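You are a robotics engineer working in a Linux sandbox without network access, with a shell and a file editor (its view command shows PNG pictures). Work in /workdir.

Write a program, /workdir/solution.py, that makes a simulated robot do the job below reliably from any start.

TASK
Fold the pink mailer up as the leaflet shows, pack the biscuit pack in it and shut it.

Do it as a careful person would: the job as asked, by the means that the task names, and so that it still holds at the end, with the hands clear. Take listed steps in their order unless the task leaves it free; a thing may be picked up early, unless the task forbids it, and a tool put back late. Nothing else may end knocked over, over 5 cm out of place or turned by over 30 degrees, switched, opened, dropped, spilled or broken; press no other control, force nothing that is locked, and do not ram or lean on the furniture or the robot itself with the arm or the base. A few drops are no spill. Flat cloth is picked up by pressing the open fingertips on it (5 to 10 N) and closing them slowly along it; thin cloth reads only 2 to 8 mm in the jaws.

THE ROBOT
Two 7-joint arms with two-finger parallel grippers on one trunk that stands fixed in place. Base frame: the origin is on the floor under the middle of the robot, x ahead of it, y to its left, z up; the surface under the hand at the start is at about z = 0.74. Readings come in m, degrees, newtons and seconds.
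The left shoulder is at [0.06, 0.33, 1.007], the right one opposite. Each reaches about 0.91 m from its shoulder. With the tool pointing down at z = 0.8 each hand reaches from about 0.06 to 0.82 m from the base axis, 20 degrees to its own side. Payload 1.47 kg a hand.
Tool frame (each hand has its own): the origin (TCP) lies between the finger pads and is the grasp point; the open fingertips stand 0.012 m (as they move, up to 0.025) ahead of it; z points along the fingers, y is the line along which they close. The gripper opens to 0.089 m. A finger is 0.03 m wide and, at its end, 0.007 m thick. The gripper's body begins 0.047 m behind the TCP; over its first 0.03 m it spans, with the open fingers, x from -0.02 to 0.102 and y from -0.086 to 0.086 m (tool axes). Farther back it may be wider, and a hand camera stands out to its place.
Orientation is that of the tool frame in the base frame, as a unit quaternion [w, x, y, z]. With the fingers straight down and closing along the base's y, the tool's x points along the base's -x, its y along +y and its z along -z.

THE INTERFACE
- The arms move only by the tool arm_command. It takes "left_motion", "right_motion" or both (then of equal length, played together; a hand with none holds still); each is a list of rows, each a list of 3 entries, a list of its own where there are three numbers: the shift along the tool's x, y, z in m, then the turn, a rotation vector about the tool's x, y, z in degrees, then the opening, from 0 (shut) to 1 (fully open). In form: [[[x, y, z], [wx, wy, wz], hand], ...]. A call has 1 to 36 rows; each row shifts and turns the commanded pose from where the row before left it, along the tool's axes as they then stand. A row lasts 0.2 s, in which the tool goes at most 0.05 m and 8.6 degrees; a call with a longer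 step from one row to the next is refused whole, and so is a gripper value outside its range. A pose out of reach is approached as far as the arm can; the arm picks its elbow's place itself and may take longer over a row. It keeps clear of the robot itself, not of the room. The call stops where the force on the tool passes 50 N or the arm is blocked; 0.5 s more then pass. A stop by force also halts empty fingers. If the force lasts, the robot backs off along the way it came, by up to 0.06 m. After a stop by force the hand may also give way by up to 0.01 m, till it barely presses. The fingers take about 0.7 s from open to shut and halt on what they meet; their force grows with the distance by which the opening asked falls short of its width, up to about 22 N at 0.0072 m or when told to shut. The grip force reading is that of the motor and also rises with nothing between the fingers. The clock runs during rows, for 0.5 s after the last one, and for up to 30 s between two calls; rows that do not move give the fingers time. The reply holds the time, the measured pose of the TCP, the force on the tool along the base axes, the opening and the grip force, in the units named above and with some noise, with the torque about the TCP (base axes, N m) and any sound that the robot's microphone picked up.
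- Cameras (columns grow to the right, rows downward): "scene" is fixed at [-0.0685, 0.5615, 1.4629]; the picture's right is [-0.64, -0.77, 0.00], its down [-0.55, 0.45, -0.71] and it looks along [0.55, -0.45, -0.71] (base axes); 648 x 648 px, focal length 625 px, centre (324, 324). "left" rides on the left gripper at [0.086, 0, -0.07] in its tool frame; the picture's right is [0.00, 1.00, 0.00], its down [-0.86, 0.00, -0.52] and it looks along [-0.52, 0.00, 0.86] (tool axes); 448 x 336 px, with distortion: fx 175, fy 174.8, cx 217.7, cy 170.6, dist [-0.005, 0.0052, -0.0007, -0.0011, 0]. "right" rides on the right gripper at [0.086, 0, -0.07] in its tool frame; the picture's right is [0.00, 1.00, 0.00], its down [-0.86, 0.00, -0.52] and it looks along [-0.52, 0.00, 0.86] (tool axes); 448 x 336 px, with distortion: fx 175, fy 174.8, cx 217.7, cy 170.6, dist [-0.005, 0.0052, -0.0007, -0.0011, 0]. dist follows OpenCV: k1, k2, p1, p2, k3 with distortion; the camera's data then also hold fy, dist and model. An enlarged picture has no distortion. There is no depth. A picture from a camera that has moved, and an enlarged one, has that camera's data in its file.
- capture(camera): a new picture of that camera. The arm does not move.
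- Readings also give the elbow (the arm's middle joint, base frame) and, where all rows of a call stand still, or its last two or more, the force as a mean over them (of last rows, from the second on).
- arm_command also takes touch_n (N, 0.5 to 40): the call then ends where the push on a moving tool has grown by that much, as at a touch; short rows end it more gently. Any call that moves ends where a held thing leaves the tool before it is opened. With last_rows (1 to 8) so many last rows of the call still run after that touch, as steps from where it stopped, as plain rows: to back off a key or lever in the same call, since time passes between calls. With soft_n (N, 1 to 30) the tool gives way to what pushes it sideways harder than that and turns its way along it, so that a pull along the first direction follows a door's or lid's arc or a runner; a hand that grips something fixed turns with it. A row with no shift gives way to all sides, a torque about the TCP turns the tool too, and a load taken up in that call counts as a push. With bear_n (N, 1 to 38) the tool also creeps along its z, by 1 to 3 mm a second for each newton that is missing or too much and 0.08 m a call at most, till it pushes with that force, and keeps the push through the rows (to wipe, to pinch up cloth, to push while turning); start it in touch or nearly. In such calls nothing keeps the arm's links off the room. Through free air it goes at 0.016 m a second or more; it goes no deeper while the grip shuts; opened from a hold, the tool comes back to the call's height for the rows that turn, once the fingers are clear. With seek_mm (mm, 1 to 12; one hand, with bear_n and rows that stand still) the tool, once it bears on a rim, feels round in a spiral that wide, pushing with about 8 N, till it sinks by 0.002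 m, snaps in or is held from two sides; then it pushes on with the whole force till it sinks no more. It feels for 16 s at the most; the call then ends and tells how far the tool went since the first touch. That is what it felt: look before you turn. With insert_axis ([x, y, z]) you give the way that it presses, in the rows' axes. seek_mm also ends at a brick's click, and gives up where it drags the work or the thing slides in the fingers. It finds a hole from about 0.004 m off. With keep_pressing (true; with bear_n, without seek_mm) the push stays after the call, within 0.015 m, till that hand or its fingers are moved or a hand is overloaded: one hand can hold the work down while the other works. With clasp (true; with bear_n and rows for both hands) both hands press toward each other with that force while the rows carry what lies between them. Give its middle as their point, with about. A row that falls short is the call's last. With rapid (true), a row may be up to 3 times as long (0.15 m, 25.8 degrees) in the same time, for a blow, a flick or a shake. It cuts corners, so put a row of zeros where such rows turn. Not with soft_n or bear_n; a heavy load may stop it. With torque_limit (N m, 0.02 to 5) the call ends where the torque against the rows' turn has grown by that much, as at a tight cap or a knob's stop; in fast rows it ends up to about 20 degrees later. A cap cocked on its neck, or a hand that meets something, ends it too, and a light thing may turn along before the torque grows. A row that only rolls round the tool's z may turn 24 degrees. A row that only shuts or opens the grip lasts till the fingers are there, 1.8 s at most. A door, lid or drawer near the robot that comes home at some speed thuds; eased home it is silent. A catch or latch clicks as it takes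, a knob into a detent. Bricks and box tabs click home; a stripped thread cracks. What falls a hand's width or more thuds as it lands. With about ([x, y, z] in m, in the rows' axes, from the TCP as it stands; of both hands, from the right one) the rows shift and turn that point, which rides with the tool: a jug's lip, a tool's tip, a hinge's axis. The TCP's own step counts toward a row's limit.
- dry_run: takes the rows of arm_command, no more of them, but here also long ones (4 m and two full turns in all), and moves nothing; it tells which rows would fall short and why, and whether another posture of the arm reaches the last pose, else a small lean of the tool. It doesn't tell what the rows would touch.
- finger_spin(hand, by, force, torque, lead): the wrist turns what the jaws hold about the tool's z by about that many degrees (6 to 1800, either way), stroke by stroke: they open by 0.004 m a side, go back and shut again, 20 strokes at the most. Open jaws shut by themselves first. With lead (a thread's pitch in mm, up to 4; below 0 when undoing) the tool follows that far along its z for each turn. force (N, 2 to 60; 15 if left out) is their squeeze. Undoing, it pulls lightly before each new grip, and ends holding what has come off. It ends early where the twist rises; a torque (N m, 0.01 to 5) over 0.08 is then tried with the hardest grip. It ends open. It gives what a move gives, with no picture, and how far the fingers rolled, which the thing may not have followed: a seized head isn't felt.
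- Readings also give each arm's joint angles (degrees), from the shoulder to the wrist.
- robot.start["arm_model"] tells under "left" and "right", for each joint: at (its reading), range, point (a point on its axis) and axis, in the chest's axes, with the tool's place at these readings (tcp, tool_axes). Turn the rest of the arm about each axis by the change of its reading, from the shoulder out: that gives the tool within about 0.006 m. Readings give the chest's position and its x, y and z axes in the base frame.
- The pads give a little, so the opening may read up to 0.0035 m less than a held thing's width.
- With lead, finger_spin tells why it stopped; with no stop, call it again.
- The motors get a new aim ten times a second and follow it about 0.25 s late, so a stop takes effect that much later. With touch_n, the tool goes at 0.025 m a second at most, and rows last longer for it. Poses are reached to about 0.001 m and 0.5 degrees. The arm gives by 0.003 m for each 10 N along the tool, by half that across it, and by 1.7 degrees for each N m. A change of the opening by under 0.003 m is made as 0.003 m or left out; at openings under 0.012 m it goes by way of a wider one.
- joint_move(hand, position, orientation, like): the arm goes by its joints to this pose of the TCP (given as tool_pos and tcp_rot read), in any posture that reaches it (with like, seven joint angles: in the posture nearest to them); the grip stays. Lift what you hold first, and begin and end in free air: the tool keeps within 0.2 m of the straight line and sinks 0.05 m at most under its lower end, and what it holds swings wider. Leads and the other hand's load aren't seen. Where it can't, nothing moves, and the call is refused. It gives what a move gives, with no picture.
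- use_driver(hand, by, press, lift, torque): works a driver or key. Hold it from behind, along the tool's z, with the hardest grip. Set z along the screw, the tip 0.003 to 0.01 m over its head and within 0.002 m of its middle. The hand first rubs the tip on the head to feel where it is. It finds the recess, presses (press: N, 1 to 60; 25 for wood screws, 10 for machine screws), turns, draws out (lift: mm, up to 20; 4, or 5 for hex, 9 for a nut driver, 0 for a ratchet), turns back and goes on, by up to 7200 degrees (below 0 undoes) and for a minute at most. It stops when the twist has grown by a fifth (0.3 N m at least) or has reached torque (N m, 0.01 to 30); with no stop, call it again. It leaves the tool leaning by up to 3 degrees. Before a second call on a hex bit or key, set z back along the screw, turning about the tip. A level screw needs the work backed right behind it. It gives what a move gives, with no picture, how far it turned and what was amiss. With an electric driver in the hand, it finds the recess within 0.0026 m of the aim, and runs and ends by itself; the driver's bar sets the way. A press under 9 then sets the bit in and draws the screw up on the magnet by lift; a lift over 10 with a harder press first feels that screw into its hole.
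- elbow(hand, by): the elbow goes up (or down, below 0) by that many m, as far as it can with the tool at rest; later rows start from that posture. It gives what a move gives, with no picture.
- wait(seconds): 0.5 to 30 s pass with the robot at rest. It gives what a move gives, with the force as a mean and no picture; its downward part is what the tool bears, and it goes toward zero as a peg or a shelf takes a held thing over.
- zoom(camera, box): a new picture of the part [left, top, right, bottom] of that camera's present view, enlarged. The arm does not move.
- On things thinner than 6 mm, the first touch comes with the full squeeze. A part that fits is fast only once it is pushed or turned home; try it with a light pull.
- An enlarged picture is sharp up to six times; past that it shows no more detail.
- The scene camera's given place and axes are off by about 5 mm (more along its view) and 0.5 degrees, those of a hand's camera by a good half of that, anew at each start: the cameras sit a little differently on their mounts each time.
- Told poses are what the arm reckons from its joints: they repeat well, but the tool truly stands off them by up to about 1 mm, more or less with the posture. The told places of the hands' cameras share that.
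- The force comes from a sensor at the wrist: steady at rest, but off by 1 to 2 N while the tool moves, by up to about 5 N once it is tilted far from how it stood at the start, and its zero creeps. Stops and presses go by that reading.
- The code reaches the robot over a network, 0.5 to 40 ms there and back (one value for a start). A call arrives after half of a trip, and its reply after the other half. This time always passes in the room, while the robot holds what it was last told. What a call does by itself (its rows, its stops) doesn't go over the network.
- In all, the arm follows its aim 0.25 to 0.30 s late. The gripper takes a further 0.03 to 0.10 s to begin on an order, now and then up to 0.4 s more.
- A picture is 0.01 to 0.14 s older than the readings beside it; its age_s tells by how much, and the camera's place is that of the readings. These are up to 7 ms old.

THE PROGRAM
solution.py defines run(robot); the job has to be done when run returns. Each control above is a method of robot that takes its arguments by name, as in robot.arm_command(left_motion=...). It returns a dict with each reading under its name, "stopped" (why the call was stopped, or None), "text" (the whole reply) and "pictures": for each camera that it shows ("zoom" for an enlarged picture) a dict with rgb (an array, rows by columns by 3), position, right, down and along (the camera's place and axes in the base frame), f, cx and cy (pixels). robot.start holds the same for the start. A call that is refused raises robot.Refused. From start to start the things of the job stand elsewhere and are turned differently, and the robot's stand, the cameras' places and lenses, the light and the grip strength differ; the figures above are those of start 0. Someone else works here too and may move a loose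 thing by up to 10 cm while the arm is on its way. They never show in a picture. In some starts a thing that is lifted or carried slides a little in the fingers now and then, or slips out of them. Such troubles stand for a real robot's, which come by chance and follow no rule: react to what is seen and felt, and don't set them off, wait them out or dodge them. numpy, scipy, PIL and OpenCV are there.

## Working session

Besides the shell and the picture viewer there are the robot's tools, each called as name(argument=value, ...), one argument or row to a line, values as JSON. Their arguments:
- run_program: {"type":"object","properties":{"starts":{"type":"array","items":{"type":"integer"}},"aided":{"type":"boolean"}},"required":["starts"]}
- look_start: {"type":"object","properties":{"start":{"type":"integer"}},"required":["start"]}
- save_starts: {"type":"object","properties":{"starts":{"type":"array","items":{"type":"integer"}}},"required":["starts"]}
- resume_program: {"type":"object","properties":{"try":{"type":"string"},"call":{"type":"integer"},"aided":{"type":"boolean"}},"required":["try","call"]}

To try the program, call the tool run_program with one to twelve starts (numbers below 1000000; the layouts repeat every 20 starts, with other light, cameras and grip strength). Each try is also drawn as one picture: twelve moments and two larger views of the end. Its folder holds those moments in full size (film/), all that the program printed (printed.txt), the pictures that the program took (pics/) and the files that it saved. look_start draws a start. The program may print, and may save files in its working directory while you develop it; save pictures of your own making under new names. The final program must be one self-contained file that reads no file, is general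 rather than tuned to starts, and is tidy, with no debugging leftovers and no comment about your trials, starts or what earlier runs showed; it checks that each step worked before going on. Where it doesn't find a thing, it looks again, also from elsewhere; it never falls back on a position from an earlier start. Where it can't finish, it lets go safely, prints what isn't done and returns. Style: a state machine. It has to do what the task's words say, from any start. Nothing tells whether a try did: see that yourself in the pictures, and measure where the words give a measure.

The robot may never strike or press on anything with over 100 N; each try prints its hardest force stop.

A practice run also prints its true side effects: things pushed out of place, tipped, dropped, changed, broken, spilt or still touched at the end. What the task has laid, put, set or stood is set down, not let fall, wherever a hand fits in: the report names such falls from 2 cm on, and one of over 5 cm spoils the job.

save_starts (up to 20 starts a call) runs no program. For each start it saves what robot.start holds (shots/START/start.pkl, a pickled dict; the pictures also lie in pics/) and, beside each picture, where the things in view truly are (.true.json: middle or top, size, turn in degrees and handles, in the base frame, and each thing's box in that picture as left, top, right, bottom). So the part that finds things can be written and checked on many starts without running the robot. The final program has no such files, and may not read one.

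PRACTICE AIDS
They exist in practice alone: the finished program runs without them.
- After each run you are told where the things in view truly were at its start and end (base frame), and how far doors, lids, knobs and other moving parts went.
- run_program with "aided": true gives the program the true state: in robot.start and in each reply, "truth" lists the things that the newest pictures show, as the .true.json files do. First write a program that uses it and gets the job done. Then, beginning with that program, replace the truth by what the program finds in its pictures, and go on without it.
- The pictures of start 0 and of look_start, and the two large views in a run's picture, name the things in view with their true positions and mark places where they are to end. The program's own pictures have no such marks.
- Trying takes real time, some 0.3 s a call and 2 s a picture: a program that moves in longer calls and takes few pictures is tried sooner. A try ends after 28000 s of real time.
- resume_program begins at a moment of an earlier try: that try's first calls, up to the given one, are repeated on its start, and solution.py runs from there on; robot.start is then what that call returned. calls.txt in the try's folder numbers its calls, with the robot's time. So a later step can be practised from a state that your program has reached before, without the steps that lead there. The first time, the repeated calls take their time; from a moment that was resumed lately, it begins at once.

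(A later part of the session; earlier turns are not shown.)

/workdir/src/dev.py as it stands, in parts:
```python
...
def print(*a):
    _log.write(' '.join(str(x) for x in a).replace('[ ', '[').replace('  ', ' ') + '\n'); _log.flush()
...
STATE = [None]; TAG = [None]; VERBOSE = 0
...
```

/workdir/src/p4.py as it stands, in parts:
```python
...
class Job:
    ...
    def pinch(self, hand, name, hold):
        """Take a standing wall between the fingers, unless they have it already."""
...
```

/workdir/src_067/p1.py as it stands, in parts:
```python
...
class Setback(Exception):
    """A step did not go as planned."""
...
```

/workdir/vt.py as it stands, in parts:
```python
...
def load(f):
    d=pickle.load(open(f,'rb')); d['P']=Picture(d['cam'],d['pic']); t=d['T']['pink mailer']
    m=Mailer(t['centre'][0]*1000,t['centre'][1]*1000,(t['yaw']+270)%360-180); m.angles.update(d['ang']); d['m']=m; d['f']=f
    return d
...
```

```bash
cd /workdir && cat fake.py t2.py t4.py h2.py h3.py LL
```

```text
"""offline kinematic run of the job: arm-arm clearance, joint margins"""
import os,sys,pickle,numpy as np
exec(open('src/p1.py').read()+open('src/p2.py').read()+open('src/p3.py').read()+open('src/p4.py').read())
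from scipy.spatial import cKDTree
import clr
np.set_printoptions(precision=0,suppress=True,linewidth=200)
LEAF=pickle.load(open('leaflets.pkl','rb')); POSES=pickle.load(open('poses.pkl','rb'))
def segd(P,a,b):
    d=b-a; t=np.clip((P-a)@d/(d@d),0,1); return np.linalg.norm(P-a-t[:,None]*d,axis=1)
def chain(arms,h,q):
    m=arms.model[h]; R=np.eye(3); t=np.zeros(3); pts=[]; axs=[]
    for pt,ax,a0,a in zip(m['point'],m['axis'],m['at'],q):
        pts.append(R@pt+t); axs.append(R@ax); Q=turn(ax,a-a0); t=t+R@(np.array(pt)-Q@pt); R=R@Q
    C=arms.chest_axes
    return arms.chest+np.array(pts)@C.T*1000,np.array(axs)@C.T,arms.chest+C@(R@m['tcp']+t)*1000,C@R@np.transpose(m['tool_axes'])
def follow(arms,h,q,step,n=8):
    lo,hi=np.transpose(arms.model[h]['range']); q=np.array(q,float)
    for k in range(n):
        pts,axs,p,R=chain(arms,h,q)
        e=np.r_[step.point-p,300*Rotation.from_matrix(step.axes@R.T).as_rotvec()]
        if np.linalg.norm(e)<.3: break
        J=np.vstack([np.cross(axs,p-pts).T,300*axs.T])[:,[0,1,3,4,5,6]]
        d=np.degrees(J.T@np.linalg.solve(J@J.T+25*np.eye(6),e))
        q[[0,1,3,4,5,6]]+=np.clip(d,-20,20); q=np.clip(q,lo,hi)
    return q,np.linalg.norm(e)
from functools import lru_cache
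@lru_cache(None)
def grip(g): return {n:p[::3] for n,p in clr.gripper(g).items()}
def body(arms,h,q,step):
    pts,axs,_,_=chain(arms,h,q); p,R,g=step[:3]
    e2=pts[4]-axs[4]*((pts[4]-pts[3])@axs[4]); fl=p-R[:,2]*180
    caps=[(pts[1],pts[3],60),(pts[3],e2,55),(e2,pts[4]+(e2-pts[4])*.45,52),(e2,pts[4],45),(pts[4],fl-R[:,2]*50,42),(fl-R[:,2]*30,fl-R[:,2]*105,42)]
    return {n:x@R.T+p for n,x in grip(round(g*5)/5).items()},caps
def gap(A,B):
    (A,ca),(B,cb)=A,B; o=[]
    a=np.vstack(list(A.values())); b=np.vstack(list(B.values()))
    na=np.concatenate([[n]*len(p) for n,p in A.items()]); nb=np.concatenate([[n]*len(p) for n,p in B.items()])
    if np.linalg.norm(a.mean(0)-b.mean(0))<330:
        d,i=cKDTree(a).query(b,distance_upper_bound=80); k=d.argmin()
        if np.isfinite(d[k]): o.append((d[k],'l.'+na[i[k]],'r.'+nb[k]))
    for k,(p,q,r) in enumerate(ca):
        d=segd(b,p,q); o.append((d.min()-r-10,'l.arm%d'%k,'r.'+nb[d.argmin()]))
        for j,(c,d,r2) in enumerate(cb): o.append((segd(c+np.linspace(0,1,20)[:,None]*(d-c),p,q).min()-r-r2-10,'l.arm%d'%k,'r.arm%d'%j))
    for k,(p,q,r) in enumerate(cb):
        d=segd(a,p,q); o.append((d.min()-r-10,'l.'+na[d.argmin()],'r.arm%d'%k))
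    return min(o)
class FakeRobot:
    Refused=KeyError
    def __init__(s,k): s.start=pickle.load(open(f'shots/{k}/start.pkl','rb'))
def setup(k):
    a=Arms(FakeRobot(k)); x,y,h=POSES[k][:3]
    return a,Mailer(x*1000,y*1000,np.degrees(h))
def pair(a,L,R):
    q={h:a.posture(h,s) for h,s in(('left',L),('right',R))}
    return gap(body(a,'left',q['left'],L),body(a,'right',q['right'],R)),q

def cardcloud(m):
    T=fold(m.angles); out=[]; names=[]
    for n,p in PANELS.items():
        if n not in _cp:
            poly=np.array(p.outline,np.float32); lo,hi=poly.min(0),poly.max(0)
            G=np.stack(np.meshgrid(*[np.linspace(a,b,int((b-a)/5)+2) for a,b in zip(lo,hi)]),-1).reshape(-1,2)
            _cp[n]=np.array([[*g,1.5] for g in G if cv2.pointPolygonTest(poly,(float(g[0]),float(g[1])),True)>-.1])
        out.append(m.to_base(_cp[n]@T[n][0].T+T[n][1])); names+=[n]*len(_cp[n])
    return np.vstack(out),names
_cp={};V=0;RECOVER=int(os.environ.get('RECOVER',0))
class FakeArms(Arms):
    clicks=property(lambda s:2*(s.job.now in s.job.rolled or s.job.rolled.add(s.job.now) or 0),lambda s,v:None)
    def begin(s,job,k):
        s.job=job; s.k=k; s.q={h:np.array(s.reading[h+'_joint angles'],float) for h in SIDE}; s.B={}; s.log={}; s.rows=0
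        for h in SIDE: s.B[h]=body(s,h,s.q[h],s.goal[h])
    def force(s,h): return s.fake.pop(0) if getattr(s,'fake',0) else 0*Z
    def width(s,h): return 88.8 if not hasattr(s,'job') else 3 if 'front' in str(s.job.holding.get(h,[''])[0]) else 9.5 if h in s.job.holding else 50
    def wait(s,t): s.rows+=5*t
    def rec(s,kind,val,what):
        key=(s.job.now,kind)
        if key not in s.log or val<s.log[key][0]: s.log[key]=(val,what)
    def check(s,h,step,tag,card=False):
        s.B[h]=body(s,h,s.q[h],step); g=gap(s.B['left'],s.B['right']); s.rec('arms',g[0],f'{g[1]}/{g[2]} {tag}')
        lo,hi=np.transpose(s.model[h]['range']); d=np.minimum(s.q[h]-lo,hi-s.q[h]); s.rec('joint',d.min(),f'{h[0]}.q{d.argmin()+1} {tag}')
        P=np.vstack(list(s.B[h][0].values())); names=np.concatenate([[n]*len(p) for n,p in s.B[h][0].items()])
        m0=s.job.m0; x,y,hd,lean,W,H=LEAF[s.k]; c,sn=cos_sin(lean); A=turn(Z,hd)@np.array([(c,0,sn),(0,1,0),(-sn,0,c)]).T
        def ld(Q):
            U=(Q-[x,y,TABLE])@A; return np.linalg.norm(U-np.clip(U,[0,-W/2,-60],[H,W/2,0]),axis=1)
        d=ld(P); o=[(d.min(),names[d.argmin()])]+[(ld(a+np.linspace(0,1,8)[:,None]*(b-a)).min()-r,'arm%d'%n) for n,(a,b,r) in enumerate(s.B[h][1])]
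        s.rec('leaflet',min(o)[0],f'{h[0]}.{min(o)[1]} {tag}')
        o=min([(P[:,1].min(),'hand')]+[(min(a[1],b[1])-r,'arm%d x%.0f z%.0f'%(n,*(a if a[1]<b[1] else b)[[0,2]])) for n,(a,b,r) in enumerate(s.B[h][1]) if n])
        s.rec('wall',o[0]-min(-478,m0.origin[1]-600),f'{h[0]}.{o[1]} q{s.q[h]} {tag}')
        z=P[names!='finger',2].min()-TABLE; s.rec('table',z+15,f'{h[0]} {tag}')
        if card and s.job.mailer:
            C,n=cardcloud(s.job.mailer); d,i=cKDTree(C).query(P,distance_upper_bound=60); j=d.argmin()
            if np.isfinite(d[j]): s.rec('swing',d[j],f'{h[0]}.{names[j]}/{n[i[j]]} {tag}')
    def where(s):
        f=sys._getframe()
        while f and f.f_code.co_name not in dir(Job): f=f.f_back
        o=[]
        while f and f.f_code.co_name!='run':
            if f.f_code.co_name in dir(Job): o.append(f'{f.f_code.co_name}:{f.f_lineno-OFF}')
            f=f.f_back
        return '<'.join(o[:2])
    def play(s,tracks,**k):
        n=len(next(iter(tracks.values()))); w=s.where(); s.rows+=n+4
        for i in range(n):
            for h,t in tracks.items():
                s.goal[h]=t[i]
                if i%3==0 or i==n-1:
                    s.q[h],e=follow(s,h,s.q[h],t[i]); s.rec('reach',30-30*e,f'{h[0]} {w}'); s.check(h,t[i],w)
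    def check_reached(s,h): pass
    def feel(s,h,step,speed): s.move(h,step)
    def point(s,h): return s.goal[h].point if hasattr(s,'job') else Arms.point(s,h)
    def swing(s,h,step,work=None):
        q=s.posture(h,step,work and s.posture(h,work)); V and print(s.job.now,s.where(),h,q); q0=s.q[h]; w='SW '+s.where(); s.rows+=14
        for t in np.linspace(0,1,10)[1:]:
            s.q[h]=q0+(q-q0)*t; _,_,p,R=chain(s,h,s.q[h]); s.check(h,Step(p,R,s.goal[h].opening),w+' %.1f'%t,True)
        s.rec('reach',30-30*np.linalg.norm(p-step.point),f'{h[0]} {w}')
        s.goal[h]=Step(step.point,step.axes,step.opening)
OFF=sum(len(open(f'src/p{i}.py').readlines()) for i in (1,2,3))
class FakeEyes:
    def __init__(s,job,k): s.job=job; s.k=k
    def view(s,*a): pass
    def calibrate(s,*a): pass
    def measure(s,m,hands,creases):
        j=s.job; j.looks[j.now]+=1; n=j.looks[j.now]
        if j.now[0]=='crease_back' and n>1: m.angles['back']=19
        if j.now[0]=='crease_front' and n>1: m.angles['front']=15
        if j.now[0]=='square_back': m.angles['back']=80 if n==1 else 88
        return dict(m.angles)
    def find_pack(s,camera,floor=TABLE,near=None):
        import json,glob
        m=s.job.mailer
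        if floor!=TABLE: return Pack(m.origin,m.heading+90,1)
        for f in glob.glob(f'shots/{s.k}/pics/*.true.json'):
            t=json.load(open(f)); t=t['things'] if isinstance(t,dict) else t
            for x in t:
                if x['name']=='biscuit pack': return Pack(np.array(x['centre'])*1000,x['yaw'],1)
class FakeJob(Job):
    def __init__(s,k):
        s.robot=FakeRobot(k); s.arms=FakeArms(s.robot); s.eyes=FakeEyes(s,k); s.holding={}; s.tries=Counter(); s.looks=Counter(); s.level=0; s.loose=set(); s.carried=False; s.route=[]; s.rolled=set()
        x,y,h=POSES[k][:3]; s.m0=Mailer(x*1000,y*1000,np.degrees(h)); s.mailer=Mailer(x*1000,y*1000,np.degrees(h)); s.arms.begin(s,k)
    def pin(s,name):
        s.arms.fake=[0*Z,s.mailer.axes@PINS[name].force]
        Job.pin(s,name); s.arms.fake=[]
    def engage(s,edge,axes,force):
        s.arms.move('right',s.mailer.tip(edge,axes,.5,180)); return .8*force
    def go_all(s,until=None):
        state=('survey',)
        while state and state[0]!=until:
            s.now=state; s.tries[state]+=1
            if s.tries[state]>1: print('repeat',state); break
            if RECOVER and state[0]!='survey':
                s.now=('back',)+state; s.back_off()
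                if s.loose: s.now=('relook',)+state; s.inspect_from_both_sides(); s.back_off()
                s.now=state
            state=getattr(s,state[0])(*state[1:])
        return s.arms.log
def report(starts,until=None,lim=dict(arms=35,joint=15,leaflet=40,wall=30,table=25,swing=25,reach=0)):
    from multiprocessing import Pool
    with Pool(2) as p: logs=p.starmap(_go,[(k,until) for k in starts])
    keys=list(dict.fromkeys(k for l in logs for k in l))
    for key in keys:
        bad=sorted((l[key][0],k,l[key][1]) for k,l in zip(starts,logs) if key in l and l[key][0]<lim[key[1]])
        if bad: print(' '.join(key[0]),'|',key[1],'%.0f'%bad[0][0],'s%d'%bad[0][1],bad[0][2],'| also',' '.join('%d:%.0f'%(k,v) for v,k,_ in bad[1:6]))
def _go(k,until): return FakeJob(k).go_all(until)
from fake import *
report([12,13,19,0,2,3,9,1],'fold_ear',dict(arms=25,joint=15,leaflet=20,wall=30,table=20,swing=45,reach=0))
from fake import *
report([1,3,8,9,12,13],None,dict(arms=21,joint=13,leaflet=20,wall=10,table=20,swing=24,reach=0))
def HOOK(job):
    """wrong beliefs (as if things were moved) and a dropped pack"""
    done = set(); arms = job.arms
    def once(k):
        if k in done: return False
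        done.add(k); print('!! inject', k); return True
    pin = job.pin
    def pin2(name):
        if once('mailer moved'): m = job.mailer; m.put(m.origin[0] + 40, m.origin[1] + 75, m.heading + 12)
        pin(name)
    job.pin = pin2
    pinch = job.pinch
    def pinch2(*a):
        if once('mailer moved before carry'): m = job.mailer; m.put(m.origin[0] + 30, m.origin[1] - 70, m.heading - 8)
        pinch(*a)
    job.pinch = pinch2
    fp = job.find_pack
    def fp2():
        p = fp()
        return p._replace(centre=p.centre + [-70, 60, 0], along=p.along + 20) if once('pack moved') else p
    job.find_pack = fp2
    mw = job.make_way
    def mw2():
        mw()
        if arms.loaded and once('pack slips'):
            arms.move('right', Step(opening=0.7, rows=3), STILL); raise Setback('slip')
    job.make_way = mw2
    feel = arms.feel
    def feel2(hand, step, speed):
        if arms.loaded and once('pack does not go in'): raise Setback('no go')
        return feel(hand, step, speed)
    arms.feel = feel2
def HOOK(job):
    """a stop half way through the longest move of each state's first try"""
    done = set(); arms = job.arms; mv = arms.move
    def move(hand, *steps, **k):
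        s = STATE[0]
        if s and s not in done and len(steps) >= 7 and s[1:] != ('left', 'front') and s[1:] != ('right', 'front'):
            done.add(s); print('!! inject', s); mv(hand, *steps[:int(len(steps) * PART)], **k); raise Setback('injected')
        mv(hand, *steps, **k)
    arms.move = move
#!/bin/bash
# summary of the last run call
cd /workdir; n=${1:-$(ls runs | tail -1 | cut -d_ -f1)}
for d in runs/${n}_*; do echo "# $d"; python - $d <<'E'
import sys,re
seen=set(); prev=''
for l in open(sys.argv[1]+'/log.txt'):
    l=l.rstrip()
    if l.startswith('=='):
        k=l.split(' call')[0]
        if k in seen: print('REPEAT',l,'|',prev)
        seen.add(k)
    elif l.startswith(' look'): prev=l
    elif re.match(r'Setback|The |Not|end|Trace|\w+Error| ?STOP| ?BAD',l): print(l[:200])
E
done
```

```bash
cd /workdir && export OMP_NUM_THREADS=1 && ./B && time timeout 550 python t4.py
```

```text
real	0m40.951s
user	1m20.674s
sys	0m0.086s
```

```bash
cd /workdir && cat > h4.py <<'E'
def HOOK(job):
    """the work place is shifted, as if the box had been moved"""
    done = set(); arms = job.arms; pinch = job.pinch; mw = job.make_way
    def shift(k, d):
        if k in done: return
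        done.add(k); print('!! inject', k); job.work_place = tuple(np.add(job.work_place, d)); raise Setback('injected')
    def pinch2(*a):
        s = STATE[0]
        if s == ('fold_ear', 'right', 'back'): shift(s, (30, 45, 6))
        if s == ('fold_wing', 'right'): shift(s, (-30, -45, -6))
        pinch(*a)
    job.pinch = pinch2
    def mw2():
        shift('pack', (40, 20, 0)); mw()
    job.make_way = mw2
E
./B "$(cat h4.py)"
```

```text
(no output)
```

run_program(
  starts=[163,161],
  aided=true,
)

```text
start 163: the program ran to its end; ended at 717 s after 343 calls; force stops 0; side effects: none; picture: runs/072_start163/film.png
truly, at the start (base frame, m): pink mailer middle [0.411, 0.172, 0.741], turned -96.0 degrees; biscuit pack middle [0.588, -0.084, 0.75], turned 129.0 degrees; pink mailer inside top [0.415, 0.172, 0.743], turned -96.0 degrees; pink mailer right inner wall middle [0.393, -0.006, 0.741], turned to 0.0 degrees (shut 90.0, open 0.0); pink mailer right wall top middle [0.396, 0.023, 0.741], turned to 0.0 degrees (shut 90.0, open 0.0); pink mailer right back ear middle [0.477, 0.052, 0.741], turned to 0.0 degrees (shut 90.0, open 0.0); pink mailer right outer wall middle [0.399, 0.053, 0.741], turned to -0.0 degrees (shut 90.0, open 0.0); pink mailer right lid wing middle [0.557, 0.055, 0.741], turned to 0.0 degrees (shut 90.0, open 0.0); pink mailer right front ear middle [0.323, 0.068, 0.741], turned to -0.0 degrees (shut 90.0, open 0.0); pink mailer left wall top middle [0.426, 0.321, 0.741], turned to 0.0 degrees (shut 90.0, open 0.0); pink mailer left outer wall middle [0.423, 0.291, 0.741], turned to -0.0 degrees (shut 90.0, open 0.0); pink mailer left inner wall middle [0.429, 0.35, 0.741], turned to 0.0 degrees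 (shut 90.0, open 0.0); pink mailer left front ear middle [0.345, 0.292, 0.741], turned to -0.0 degrees (shut 90.0, open 0.0); pink mailer back wall middle [0.49, 0.164, 0.741], turned to -0.0 degrees (shut 90.0, open 0.0); pink mailer left back ear middle [0.5, 0.276, 0.741], turned to 0.0 degrees (shut 90.0, open 0.0); pink mailer lid middle [0.567, 0.156, 0.741], turned to -0.0 degrees (shut 90.0, open 0.0)
truly, at the end (base frame, m): pink mailer middle [0.497, 0.254, 0.741], turned -111.0 degrees; biscuit pack middle [0.588, -0.084, 0.75], turned 129.0 degrees; pink mailer inside top [0.501, 0.252, 0.743], turned -111.0 degrees; pink mailer left front ear middle [0.5, 0.348, 0.768], turned to 92.0 degrees (shut 90.0, open 0.0); pink mailer left lid wing middle [0.604, 0.321, 0.844], turned to 0.0 degrees (shut 90.0, open 0.0); pink mailer front wall middle [0.447, 0.273, 0.768], turned to 85.5 degrees (shut 90.0, open 0.0); pink mailer left inner wall middle [0.562, 0.421, 0.742], turned to -0.0 degrees (shut 90.0, open 0.0); pink mailer left wall top middle [0.551, 0.394, 0.742], turned to -0.0 degrees (shut 90.0, open 0.0); pink mailer left outer wall middle [0.541, 0.366, 0.742], turned to 0.1 degrees (shut 90.0, open 0.0); pink mailer left back ear middle [0.563, 0.324, 0.771], turned to 91.5 degrees (shut 90.0, open 0.0); pink mailer tuck flap middle [0.581, 0.221, 0.915], turned to 1.1 degrees (shut 90.0, open 0.0); pink mailer lid middle [0.567, 0.227, 0.843], turned to -0.0 degrees (shut 90.0, open 0.0); pink mailer right lid wing middle [0.531, 0.132, 0.844], turned to 0.2 degrees (shut 90.0, open 0.0); pink mailer back wall middle [0.552, 0.233, 0.768], turned to 77.8 degrees (shut 90.0, open 0.0); pink mailer right inner wall middle [0.433, 0.087, 0.742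], turned to -0.0 degrees (shut 90.0, open 0.0); pink mailer right front ear middle [0.436, 0.182, 0.768], turned to 91.7 degrees (shut 90.0, open 0.0)
truly, parts that move: pink mailer right inner wall turns from 90 (shut) to 0 (open) degrees: 0 at the start, 0 to 0 on the way, -0 at the end; pink mailer right wall top turns from 90 (shut) to 0 (open) degrees: 0 at the start, 0 to 1.3 on the way, 0.9 at the end; pink mailer right back ear turns from 90 (shut) to 0 (open) degrees: 0 at the start, -42.4 to 162.8 on the way, 95.9 at the end; pink mailer right outer wall turns from 90 (shut) to 0 (open) degrees: -0 at the start, -0.2 to 4.6 on the way, 0 at the end; pink mailer right lid wing turns from 90 (shut) to 0 (open) degrees: 0 at the start, 0 to 0.3 on the way, 0.2 at the end; pink mailer right front ear turns from 90 (shut) to 0 (open) degrees: -0 at the start, -22.5 to 160.6 on the way, 91.7 at the end; pink mailer left wall top turns from 90 (shut) to 0 (open) degrees: 0 at the start, 0 to 0 on the way, -0 at the end; pink mailer left outer wall turns from 90 (shut) to 0 (open) degrees: -0 at the start, -0 to 2.8 on the way, 0.1 at the end

start 161: the program ran to its end; ended at 732 s after 344 calls; force stops 0; side effects: none; picture: runs/072_start161/film.png
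truly, at the start (base frame, m): pink mailer middle [0.406, 0.167, 0.741], turned -64.0 degrees; biscuit pack middle [0.547, -0.172, 0.75], turned 123.0 degrees; pink mailer inside top [0.41, 0.169, 0.743], turned -64.0 degrees; pink mailer right inner wall middle [0.486, 0.006, 0.741], turned to 0.0 degrees (shut 90.0, open 0.0); pink mailer right wall top middle [0.473, 0.033, 0.741], turned to 0.0 degrees (shut 90.0, open 0.0); pink mailer right front ear middle [0.386, 0.032, 0.741], turned to -0.0 degrees (shut 90.0, open 0.0); pink mailer right outer wall middle [0.459, 0.059, 0.741], turned to -0.0 degrees (shut 90.0, open 0.0); pink mailer left outer wall middle [0.353, 0.275, 0.741], turned to -0.0 degrees (shut 90.0, open 0.0); pink mailer left back ear middle [0.426, 0.302, 0.741], turned to 0.0 degrees (shut 90.0, open 0.0); pink mailer back wall middle [0.477, 0.202, 0.741], turned to -0.0 degrees (shut 90.0, open 0.0); pink mailer left wall top middle [0.34, 0.301, 0.741], turned to 0.0 degrees (shut 90.0, open 0.0); pink mailer left front ear middle [0.287, 0.234, 0.741], turned to -0.0 degrees (shut 90.0, open 0.0); pink mailer front wall middle [0.336, 0.132, 0.741], turned to 0.0 degrees (shut 90.0, open 0.0); pink mailer left inner wall middle [0.327, 0.328, 0.741], turned to 0.0 degrees (shut 90.0, open 0.0); pink mailer left lid wing middle [0.502, 0.327, 0.741], turned to 0.0 degrees (shut 90.0, open 0.0); pink mailer lid middle [0.546, 0.236, 0.741], turned to -0.0 degrees (shut 90.0, open 0.0)
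truly, at the end (base frame, m): pink mailer middle [0.486, 0.254, 0.741], turned -111.0 degrees; biscuit pack middle [0.547, -0.172, 0.75], turned 123.0 degrees; pink mailer inside top [0.49, 0.253, 0.743], turned -111.0 degrees; pink mailer left front ear middle [0.487, 0.349, 0.768], turned to 92.3 degrees (shut 90.0, open 0.0); pink mailer left lid wing middle [0.589, 0.323, 0.844], turned to 0.0 degrees (shut 90.0, open 0.0); pink mailer left inner wall middle [0.549, 0.422, 0.742], turned to -0.0 degrees (shut 90.0, open 0.0); pink mailer left wall top middle [0.539, 0.394, 0.742], turned to -0.0 degrees (shut 90.0, open 0.0); pink mailer front wall middle [0.435, 0.273, 0.768], turned to 85.1 degrees (shut 90.0, open 0.0); pink mailer left outer wall middle [0.528, 0.366, 0.742], turned to 0.1 degrees (shut 90.0, open 0.0); pink mailer tuck flap middle [0.566, 0.224, 0.916], turned to 1.1 degrees (shut 90.0, open 0.0); pink mailer left back ear middle [0.55, 0.325, 0.77], turned to 91.7 degrees (shut 90.0, open 0.0); pink mailer lid middle [0.553, 0.229, 0.844], turned to -0.0 degrees (shut 90.0, open 0.0); pink mailer right lid wing middle [0.518, 0.134, 0.844], turned to 0.2 degrees (shut 90.0, open 0.0); pink mailer back wall middle [0.54, 0.234, 0.768], turned to 79.2 degrees (shut 90.0, open 0.0); pink mailer right inner wall middle [0.423, 0.086, 0.742], turned to -0.0 degrees (shut 90.0, open 0.0); pink mailer right front ear middle [0.425, 0.182, 0.768], turned to 92.9 degrees (shut 90.0, open 0.0)
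truly, parts that move: pink mailer right inner wall turns from 90 (shut) to 0 (open) degrees: 0 at the start, 0 to 0 on the way, -0 at the end; pink mailer right wall top turns from 90 (shut) to 0 (open) degrees: 0 at the start, 0 to 1.2 on the way, 0.9 at the end; pink mailer right front ear turns from 90 (shut) to 0 (open) degrees: -0 at the start, -20.2 to 162.1 on the way, 92.9 at the end; pink mailer right outer wall turns from 90 (shut) to 0 (open) degrees: -0 at the start, -0.1 to 4.5 on the way, 0 at the end; pink mailer left outer wall turns from 90 (shut) to 0 (open) degrees: -0 at the start, -0 to 2.6 on the way, 0.1 at the end; pink mailer left back ear turns from 90 (shut) to 0 (open) degrees: 0 at the start, -47.6 to 160.6 on the way, 91.7 at the end; pink mailer back wall turns from 90 (shut) to 0 (open) degrees: -0 at the start, -0 to 153.3 on the way, 79.2 at the end; pink mailer left wall top turns from 90 (shut) to 0 (open) degrees: 0 at the start, 0 to 0 on the way, -0 at the end
```

```bash
cd /workdir && sed -n '/inject/,$p' runs/072_start163/log.txt | cut -c1-220 | head -90
```

```text
!! inject ('fold_ear', 'right', 'back')
Setback in "fold ear right back": injected
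 search True 132 461 204 -26 e[0.4 -1.8 -0.6] 1608/232 B=79+0 F=85+1 LBE=92+2 LFE=92-1 L=1-1
 look 138 461 204 -26 e[0.1 -0.8 -0.6] 2611/721 LFE=92+2 L=1+0 B=79-0 F=85+1 LBE=92+1
 look 147 461 204 -26 e[0.5 -3.4 -0.3] 1395/484 
 look 152 492 254 -20 e[2.2 -2.6 -0.6] 1565/431 B=78+0 L=0-0
== fold_ear right back call 158 t=307
 look 163 493 254 -20 e[0.6 -3.1 -0.2] 1243/417 
 look 167 494 254 -20 e[1. -3. -0.9] 1542/427 B=78+0 L=0-1 RBE=-19-1
 look 176 494 254 -20 e[1.5 -2.8 -1. ] 1591/462 B=75+0 L=0-1 RBE=96+2
== fold_ear right front call 176 t=345
 look 177 494 254 -20 e[1.6 -2.8 -1. ] 1553/481 F=90+1 L=0-1 RFE=-9+1
 look 186 494 254 -20 e[1.6 -3. -1. ] 1574/437 F=90+1 L=0-1 RFE=92+2
== square_back call 186 t=370
 look 187 494 254 -20 e[1.6 -2.9 -1. ] 1577/439 B=76+0 L=0-1
Setback in "square back": a hand fell short of its place
 search True 197 494 254 -20 e[-0.1 -2.4 -0.9] 1476/241 B=76-0 F=86+1 LBE=92+5 LFE=92-2 L=0-1 RBE=96+3 RFE=92+4
 look 203 494 254 -20 e[-0.4 -0.7 -0.8] 2395/734 LFE=92+2 L=0-1 B=76-0 F=86+1 RBE=96+2 RFE=92+1 LBE=92+1
== square_back call 207 t=428
 look 212 494 254 -20 e[0.6 -3.9 -0.5] 1216/252 
 look 216 494 254 -20 e[1.7 -2.8 -1.2] 1573/418 B=76+0 L=0-1
Setback in "square back": a hand fell short of its place
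 search True 226 494 254 -20 e[0.5 -2. -1.1] 1447/272 B=77-0 F=86+1 LBE=92+5 LFE=92-2 L=0-0 RBE=96+3 RFE=92+4
 look 232 494 254 -20 e[0.4 -0.2 -1.1] 2470/695 LFE=92+2 L=0-0 B=77-0 F=86+2 RBE=96+2 RFE=92+1 LBE=92+1
== square_back call 236 t=492
 look 241 494 254 -20 e[1.2 -3.2 -0.7] 1223/257 
 look 245 496 254 -21 e[0.3 -3. -0. ] 1271/445 B=77-1 L=0+1
Setback in "square back": a hand fell short of its place
 search True 255 495 254 -21 e[0.8 -2.4 -0.1] 1436/275 B=77-0 F=86+1 LBE=92+4 LFE=92-3 L=0-0 RBE=96+3 RFE=92+4
 look 261 495 254 -21 e[0.7 -0.7 -0.1] 2386/767 LFE=92+2 L=0-0 B=77-0 F=86+1 RBE=96+2 RFE=92+2 LBE=92+1
== square_back call 265 t=556
 look 270 495 254 -21 e[1.1 -4.  0.3] 1174/306 
 look 274 497 254 -21 e[1. -3.1 -0.1] 1308/399 B=77-1 L=0-0
Setback in "square back": a hand fell short of its place
 search True 284 497 254 -21 e[0.1 -3. -0.1] 1466/246 B=78-0 F=86+1 LBE=92+5 LFE=92-8 L=0-0 RBE=96+3 RFE=92+3
 look 290 497 254 -21 e[-0.3 -1.3 -0.1] 2430/729 LFE=92+2 L=0-1 B=78-0 F=86+1 RBE=96+2 RFE=92+1 LBE=92+1
== square_back call 294 t=620
 look 299 497 254 -21 e[0.8 -4.4 0.2] 1221/252 
 look 303 498 254 -21 e[1.8 -3.1 -0.4] 1505/484 B=77+0 L=0-1
Setback in "square back": a hand fell short of its place
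 search True 313 498 254 -21 e[0.2 -2.8 -0.3] 1469/243 B=78-0 F=86+1 LBE=92-2 LFE=92-7 L=0-1 RBE=96+3 RFE=92+3
 look 319 498 254 -21 e[-0.4 -1.1 -0.3] 2441/726 LFE=92+2 L=0-0 B=78-1 F=86+2 RBE=96+2 RFE=92+1 LBE=92+1
== square_back call 323 t=685
 look 328 498 254 -21 e[-0.7 -2.6 -0.2] 876/551 
 look 332 497 254 -21 e[2.3 -2.7 -0.8] 1603/436 B=78+0 L=-0-1
Setback in "square back": a hand fell short of its place
Not done: the step "square back" and all after it, up to shutting the packed mailer.
end t=717 497 254 -21 t0 B=78 F=86 LBE=92 LFE=92 RBE=96 RFE=92
```

```bash
cd /workdir && sed -n '/inject/,$p' runs/072_start161/log.txt | cut -c1-220 | tail -50
```

```text
!! inject ('fold_ear', 'right', 'back')
Setback in "fold ear right back": injected
 search True 133 456 204 -26 e[-0.8 -0.2 -0.2] 1118/301 B=79-0 F=85+34 LBE=92+4 LFE=92-16 L=0-0
 look 139 456 204 -26 e[-0.7 0.1 -0.2] 2886/231 B=79-0 F=85+1 LBE=92+1 LFE=92+1 L=0-0
 look 148 456 204 -26 e[-0.6 -1.3 -0.1] 1358/406 
 look 153 486 252 -20 e[0. -1.6 -0.2] 1578/203 B=79-0 L=0-0
== fold_ear right back call 159 t=321
 look 164 486 252 -20 e[0. -2.2 -0. ] 1208/305 
 look 168 486 252 -20 e[-0.7 -2.1 -0.5] 1586/185 B=79-0 L=0-0 RBE=-21-1
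 look 177 486 252 -20 e[-0.1 -1.6 -0.3] 1671/216 B=77+0 L=0-1 RBE=95+2
== fold_ear right front call 177 t=358
 look 178 486 252 -20 e[-0.3 -1.5 -0.3] 1616/240 F=90+0 L=0-1 RFE=-6+0
 look 187 486 252 -20 e[-0.1 -1.2 -0.3] 1615/207 F=90+0 L=0-1 RFE=93+2
== square_back call 187 t=383
 look 188 486 252 -20 e[-0.1 -1.3 -0.3] 1608/218 B=78+0 L=0-1
Setback in "square back": a hand fell short of its place
 search True 198 486 252 -20 e[-0.5 -0.8 -0.1] 1148/316 B=78+1 F=85+25 LBE=92+4 LFE=92+7 L=0-1 RBE=95-1 RFE=93+19
 look 204 486 252 -20 e[-0.5 -0.4 -0.2] 2520/359 B=78+0 F=85+0 RFE=93+1 LBE=92+1 RBE=95+1 LFE=92+2 L=0-1
== square_back call 208 t=441
 look 213 486 252 -20 e[-0.1 -1.8 -0.1] 1148/207 
 look 217 486 252 -20 e[-0.9 -1.5 -0.3] 1321/218 B=78-0 L=0-0
Setback in "square back": a hand fell short of its place
 search True 227 486 252 -20 e[-0.9 -0.6 -0.2] 1126/323 B=78+0 F=85+25 LBE=92+3 LFE=92+7 L=0-1 RBE=94+1 RFE=93+19
 look 233 486 252 -20 e[-0.7 -0.1 -0.3] 2540/348 B=78+0 F=85+0 RFE=93+1 LBE=92+1 RBE=94+1 LFE=92+2 L=0-0
== square_back call 237 t=507
 look 242 486 252 -20 e[-0.6 -1.9 -0.2] 1154/210 
 look 246 486 252 -20 e[-1.4 -1.6 -0.5] 1321/225 B=78-0 L=-0-0
Setback in "square back": a hand fell short of its place
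 search True 256 486 252 -20 e[-1.5 -0.5 -0.5] 1131/322 B=78+0 F=85+31 LBE=92+3 LFE=92+10 L=-0-1 RBE=94+1 RFE=93-90
 look 262 486 252 -20 e[-1.4 -0.1 -0.6] 2557/316 B=78-0 F=85+1 RFE=93+1 LBE=92+1 RBE=94+1 LFE=92+2 L=-0-0
== square_back call 266 t=571
 look 271 486 252 -20 e[-1. -1.6 -0.4] 1067/200 
 look 275 485 253 -21 e[-0.3 -1.7 0.3] 1363/201 B=78-0 L=-0-0
Setback in "square back": a hand fell short of its place
 search True 285 486 253 -21 e[-1.1 -1.2 0.4] 1126/327 B=78+0 F=85+26 LBE=92+4 LFE=92+10 L=-0-1 RBE=94+1 RFE=93+19
 look 291 486 253 -21 e[-0.9 -0.9 0.2] 2578/312 B=78-0 F=85+1 RFE=93+1 LBE=92+1 RBE=94+1 LFE=92+2 L=-0-0
== square_back call 295 t=632
 look 300 486 253 -21 e[-0.5 -2.6 0.4] 1079/206 
 look 304 486 253 -21 e[-1. -1.6 0.2] 1324/196 B=79-0 L=-0-0
Setback in "square back": a hand fell short of its place
 search True 314 486 253 -21 e[-1.1 -0.6 0.3] 1112/324 B=79+0 F=85+31 LBE=92+3 LFE=92+10 L=-0-1 RBE=94+0 RFE=93-90
 look 320 486 253 -21 e[-1.1 -0.2 0.1] 2567/312 B=79+0 F=85+1 RFE=93+1 LBE=92+1 RBE=94+1 LFE=92+2 L=-0-1
== square_back call 324 t=699
 look 329 486 253 -21 e[-0.8 -1.8 0.3] 1101/187 
 look 333 486 254 -21 e[-0.9 -1.9 0.2] 1346/192 B=79-0 L=-0-0
Setback in "square back": a hand fell short of its place
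Not done: the step "square back" and all after it, up to shutting the packed mailer.
end t=732 486 254 -21 t0 B=79 F=85 LBE=92 LFE=92 RBE=94 RFE=93
```

```bash
cd /workdir; python -c "
import pickle,numpy as np
P=pickle.load(open('poses.pkl','rb'))
for k in range(20): print(k,np.round(np.array(P[k][:2])*1000),round(np.degrees(P[k][2])))
"
```

```text
0 [370. 193.] -10
1 [406. 167.] 26
2 [346. 139.] -13
3 [411. 172.] -6
4 [387. 172.] -3
5 [340. 161.] 4
6 [301. 161.] -1
7 [351.  74.] 8
8 [312.  44.] -4
9 [309. 113.] 3
10 [344.  99.] 3
11 [359. 109.] 7
12 [320. 181.] -12
13 [332. 211.] -3
14 [334. 113.] 9
15 [359. 136.] -4
16 [390. 118.] -11
17 [326. 134.] -11
18 [311. 166.] 12
19 [385. 194.] -4
```

```bash
cd /workdir && for d in runs/067_* runs/070_*; do echo $d; grep -E '^ look' $d/log.txt | awk '{print $3,$4,$5}' | uniq | tr '\n' ';' | cut -c1-900; echo; done
```

```text
runs/067_start149
309 114 3;308 114 3;310 113 5;391 203 -26;391 204 -26;391 203 -26;391 204 -26;391 203 -26;389 204 -26;390 204 -26;389 204 -26;389 204 -27;391 203 -27;386 206 -27;

runs/067_start151
359 109 7;358 109 7;357 110 7;359 109 9;391 206 -26;390 206 -26;391 206 -26;390 206 -26;391 206 -26;391 206 -25;390 206 -25;391 206 -25;391 207 -25;391 206 -25;392 206 -25;392 206 -24;387 206 -24;

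runs/067_start154
334 113 9;333 113 9;335 113 10;334 113 10;390 205 -26;390 206 -26;389 205 -26;389 206 -26;389 205 -26;389 206 -26;389 205 -26;389 206 -26;388 206 -27;389 206 -27;390 204 -27;385 207 -27;

runs/067_start155
359 136 -4;358 136 -4;358 137 -4;360 136 -3;359 136 -3;389 204 -26;389 205 -26;390 205 -26;389 205 -26;390 205 -26;389 205 -26;390 205 -26;390 205 -25;381 210 -25;

runs/067_start156
390 118 -11;389 118 -11;389 119 -11;390 119 -10;390 205 -26;390 204 -26;390 205 -26;390 204 -26;390 205 -26;390 205 -25;390 205 -26;390 205 -25;390 205 -26;391 205 -26;390 205 -25;390 206 -25;390 205 -25;387 207 -25;

runs/067_start159
385 194 -4;384 195 -4;383 195 -4;385 194 -2;390 203 -26;390 204 -26;390 203 -26;390 204 -26;390 203 -26;389 204 -26;391 205 -26;391 204 -26;390 204 -26;391 204 -26;392 203 -26;385 207 -27;

runs/070_start161
405 167 26;403 167 26;406 168 28;456 205 -26;457 205 -26;456 205 -26;455 205 -26;434 14 -19;432 15 -19;432 13 -19;432 12 -19;

runs/070_start163
410 172 -6;409 173 -6;410 172 -5;409 173 -5;409 172 -5;461 204 -26;461 205 -26;460 205 -26;461 204 -26;461 205 -26;461 204 -26;460 205 -26;460 203 -27;461 203 -27;460 204 -27;434 15 -21;432 15 -21;432 16 -21;433 16 -21;433 15 -21;432 12 -22;
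```

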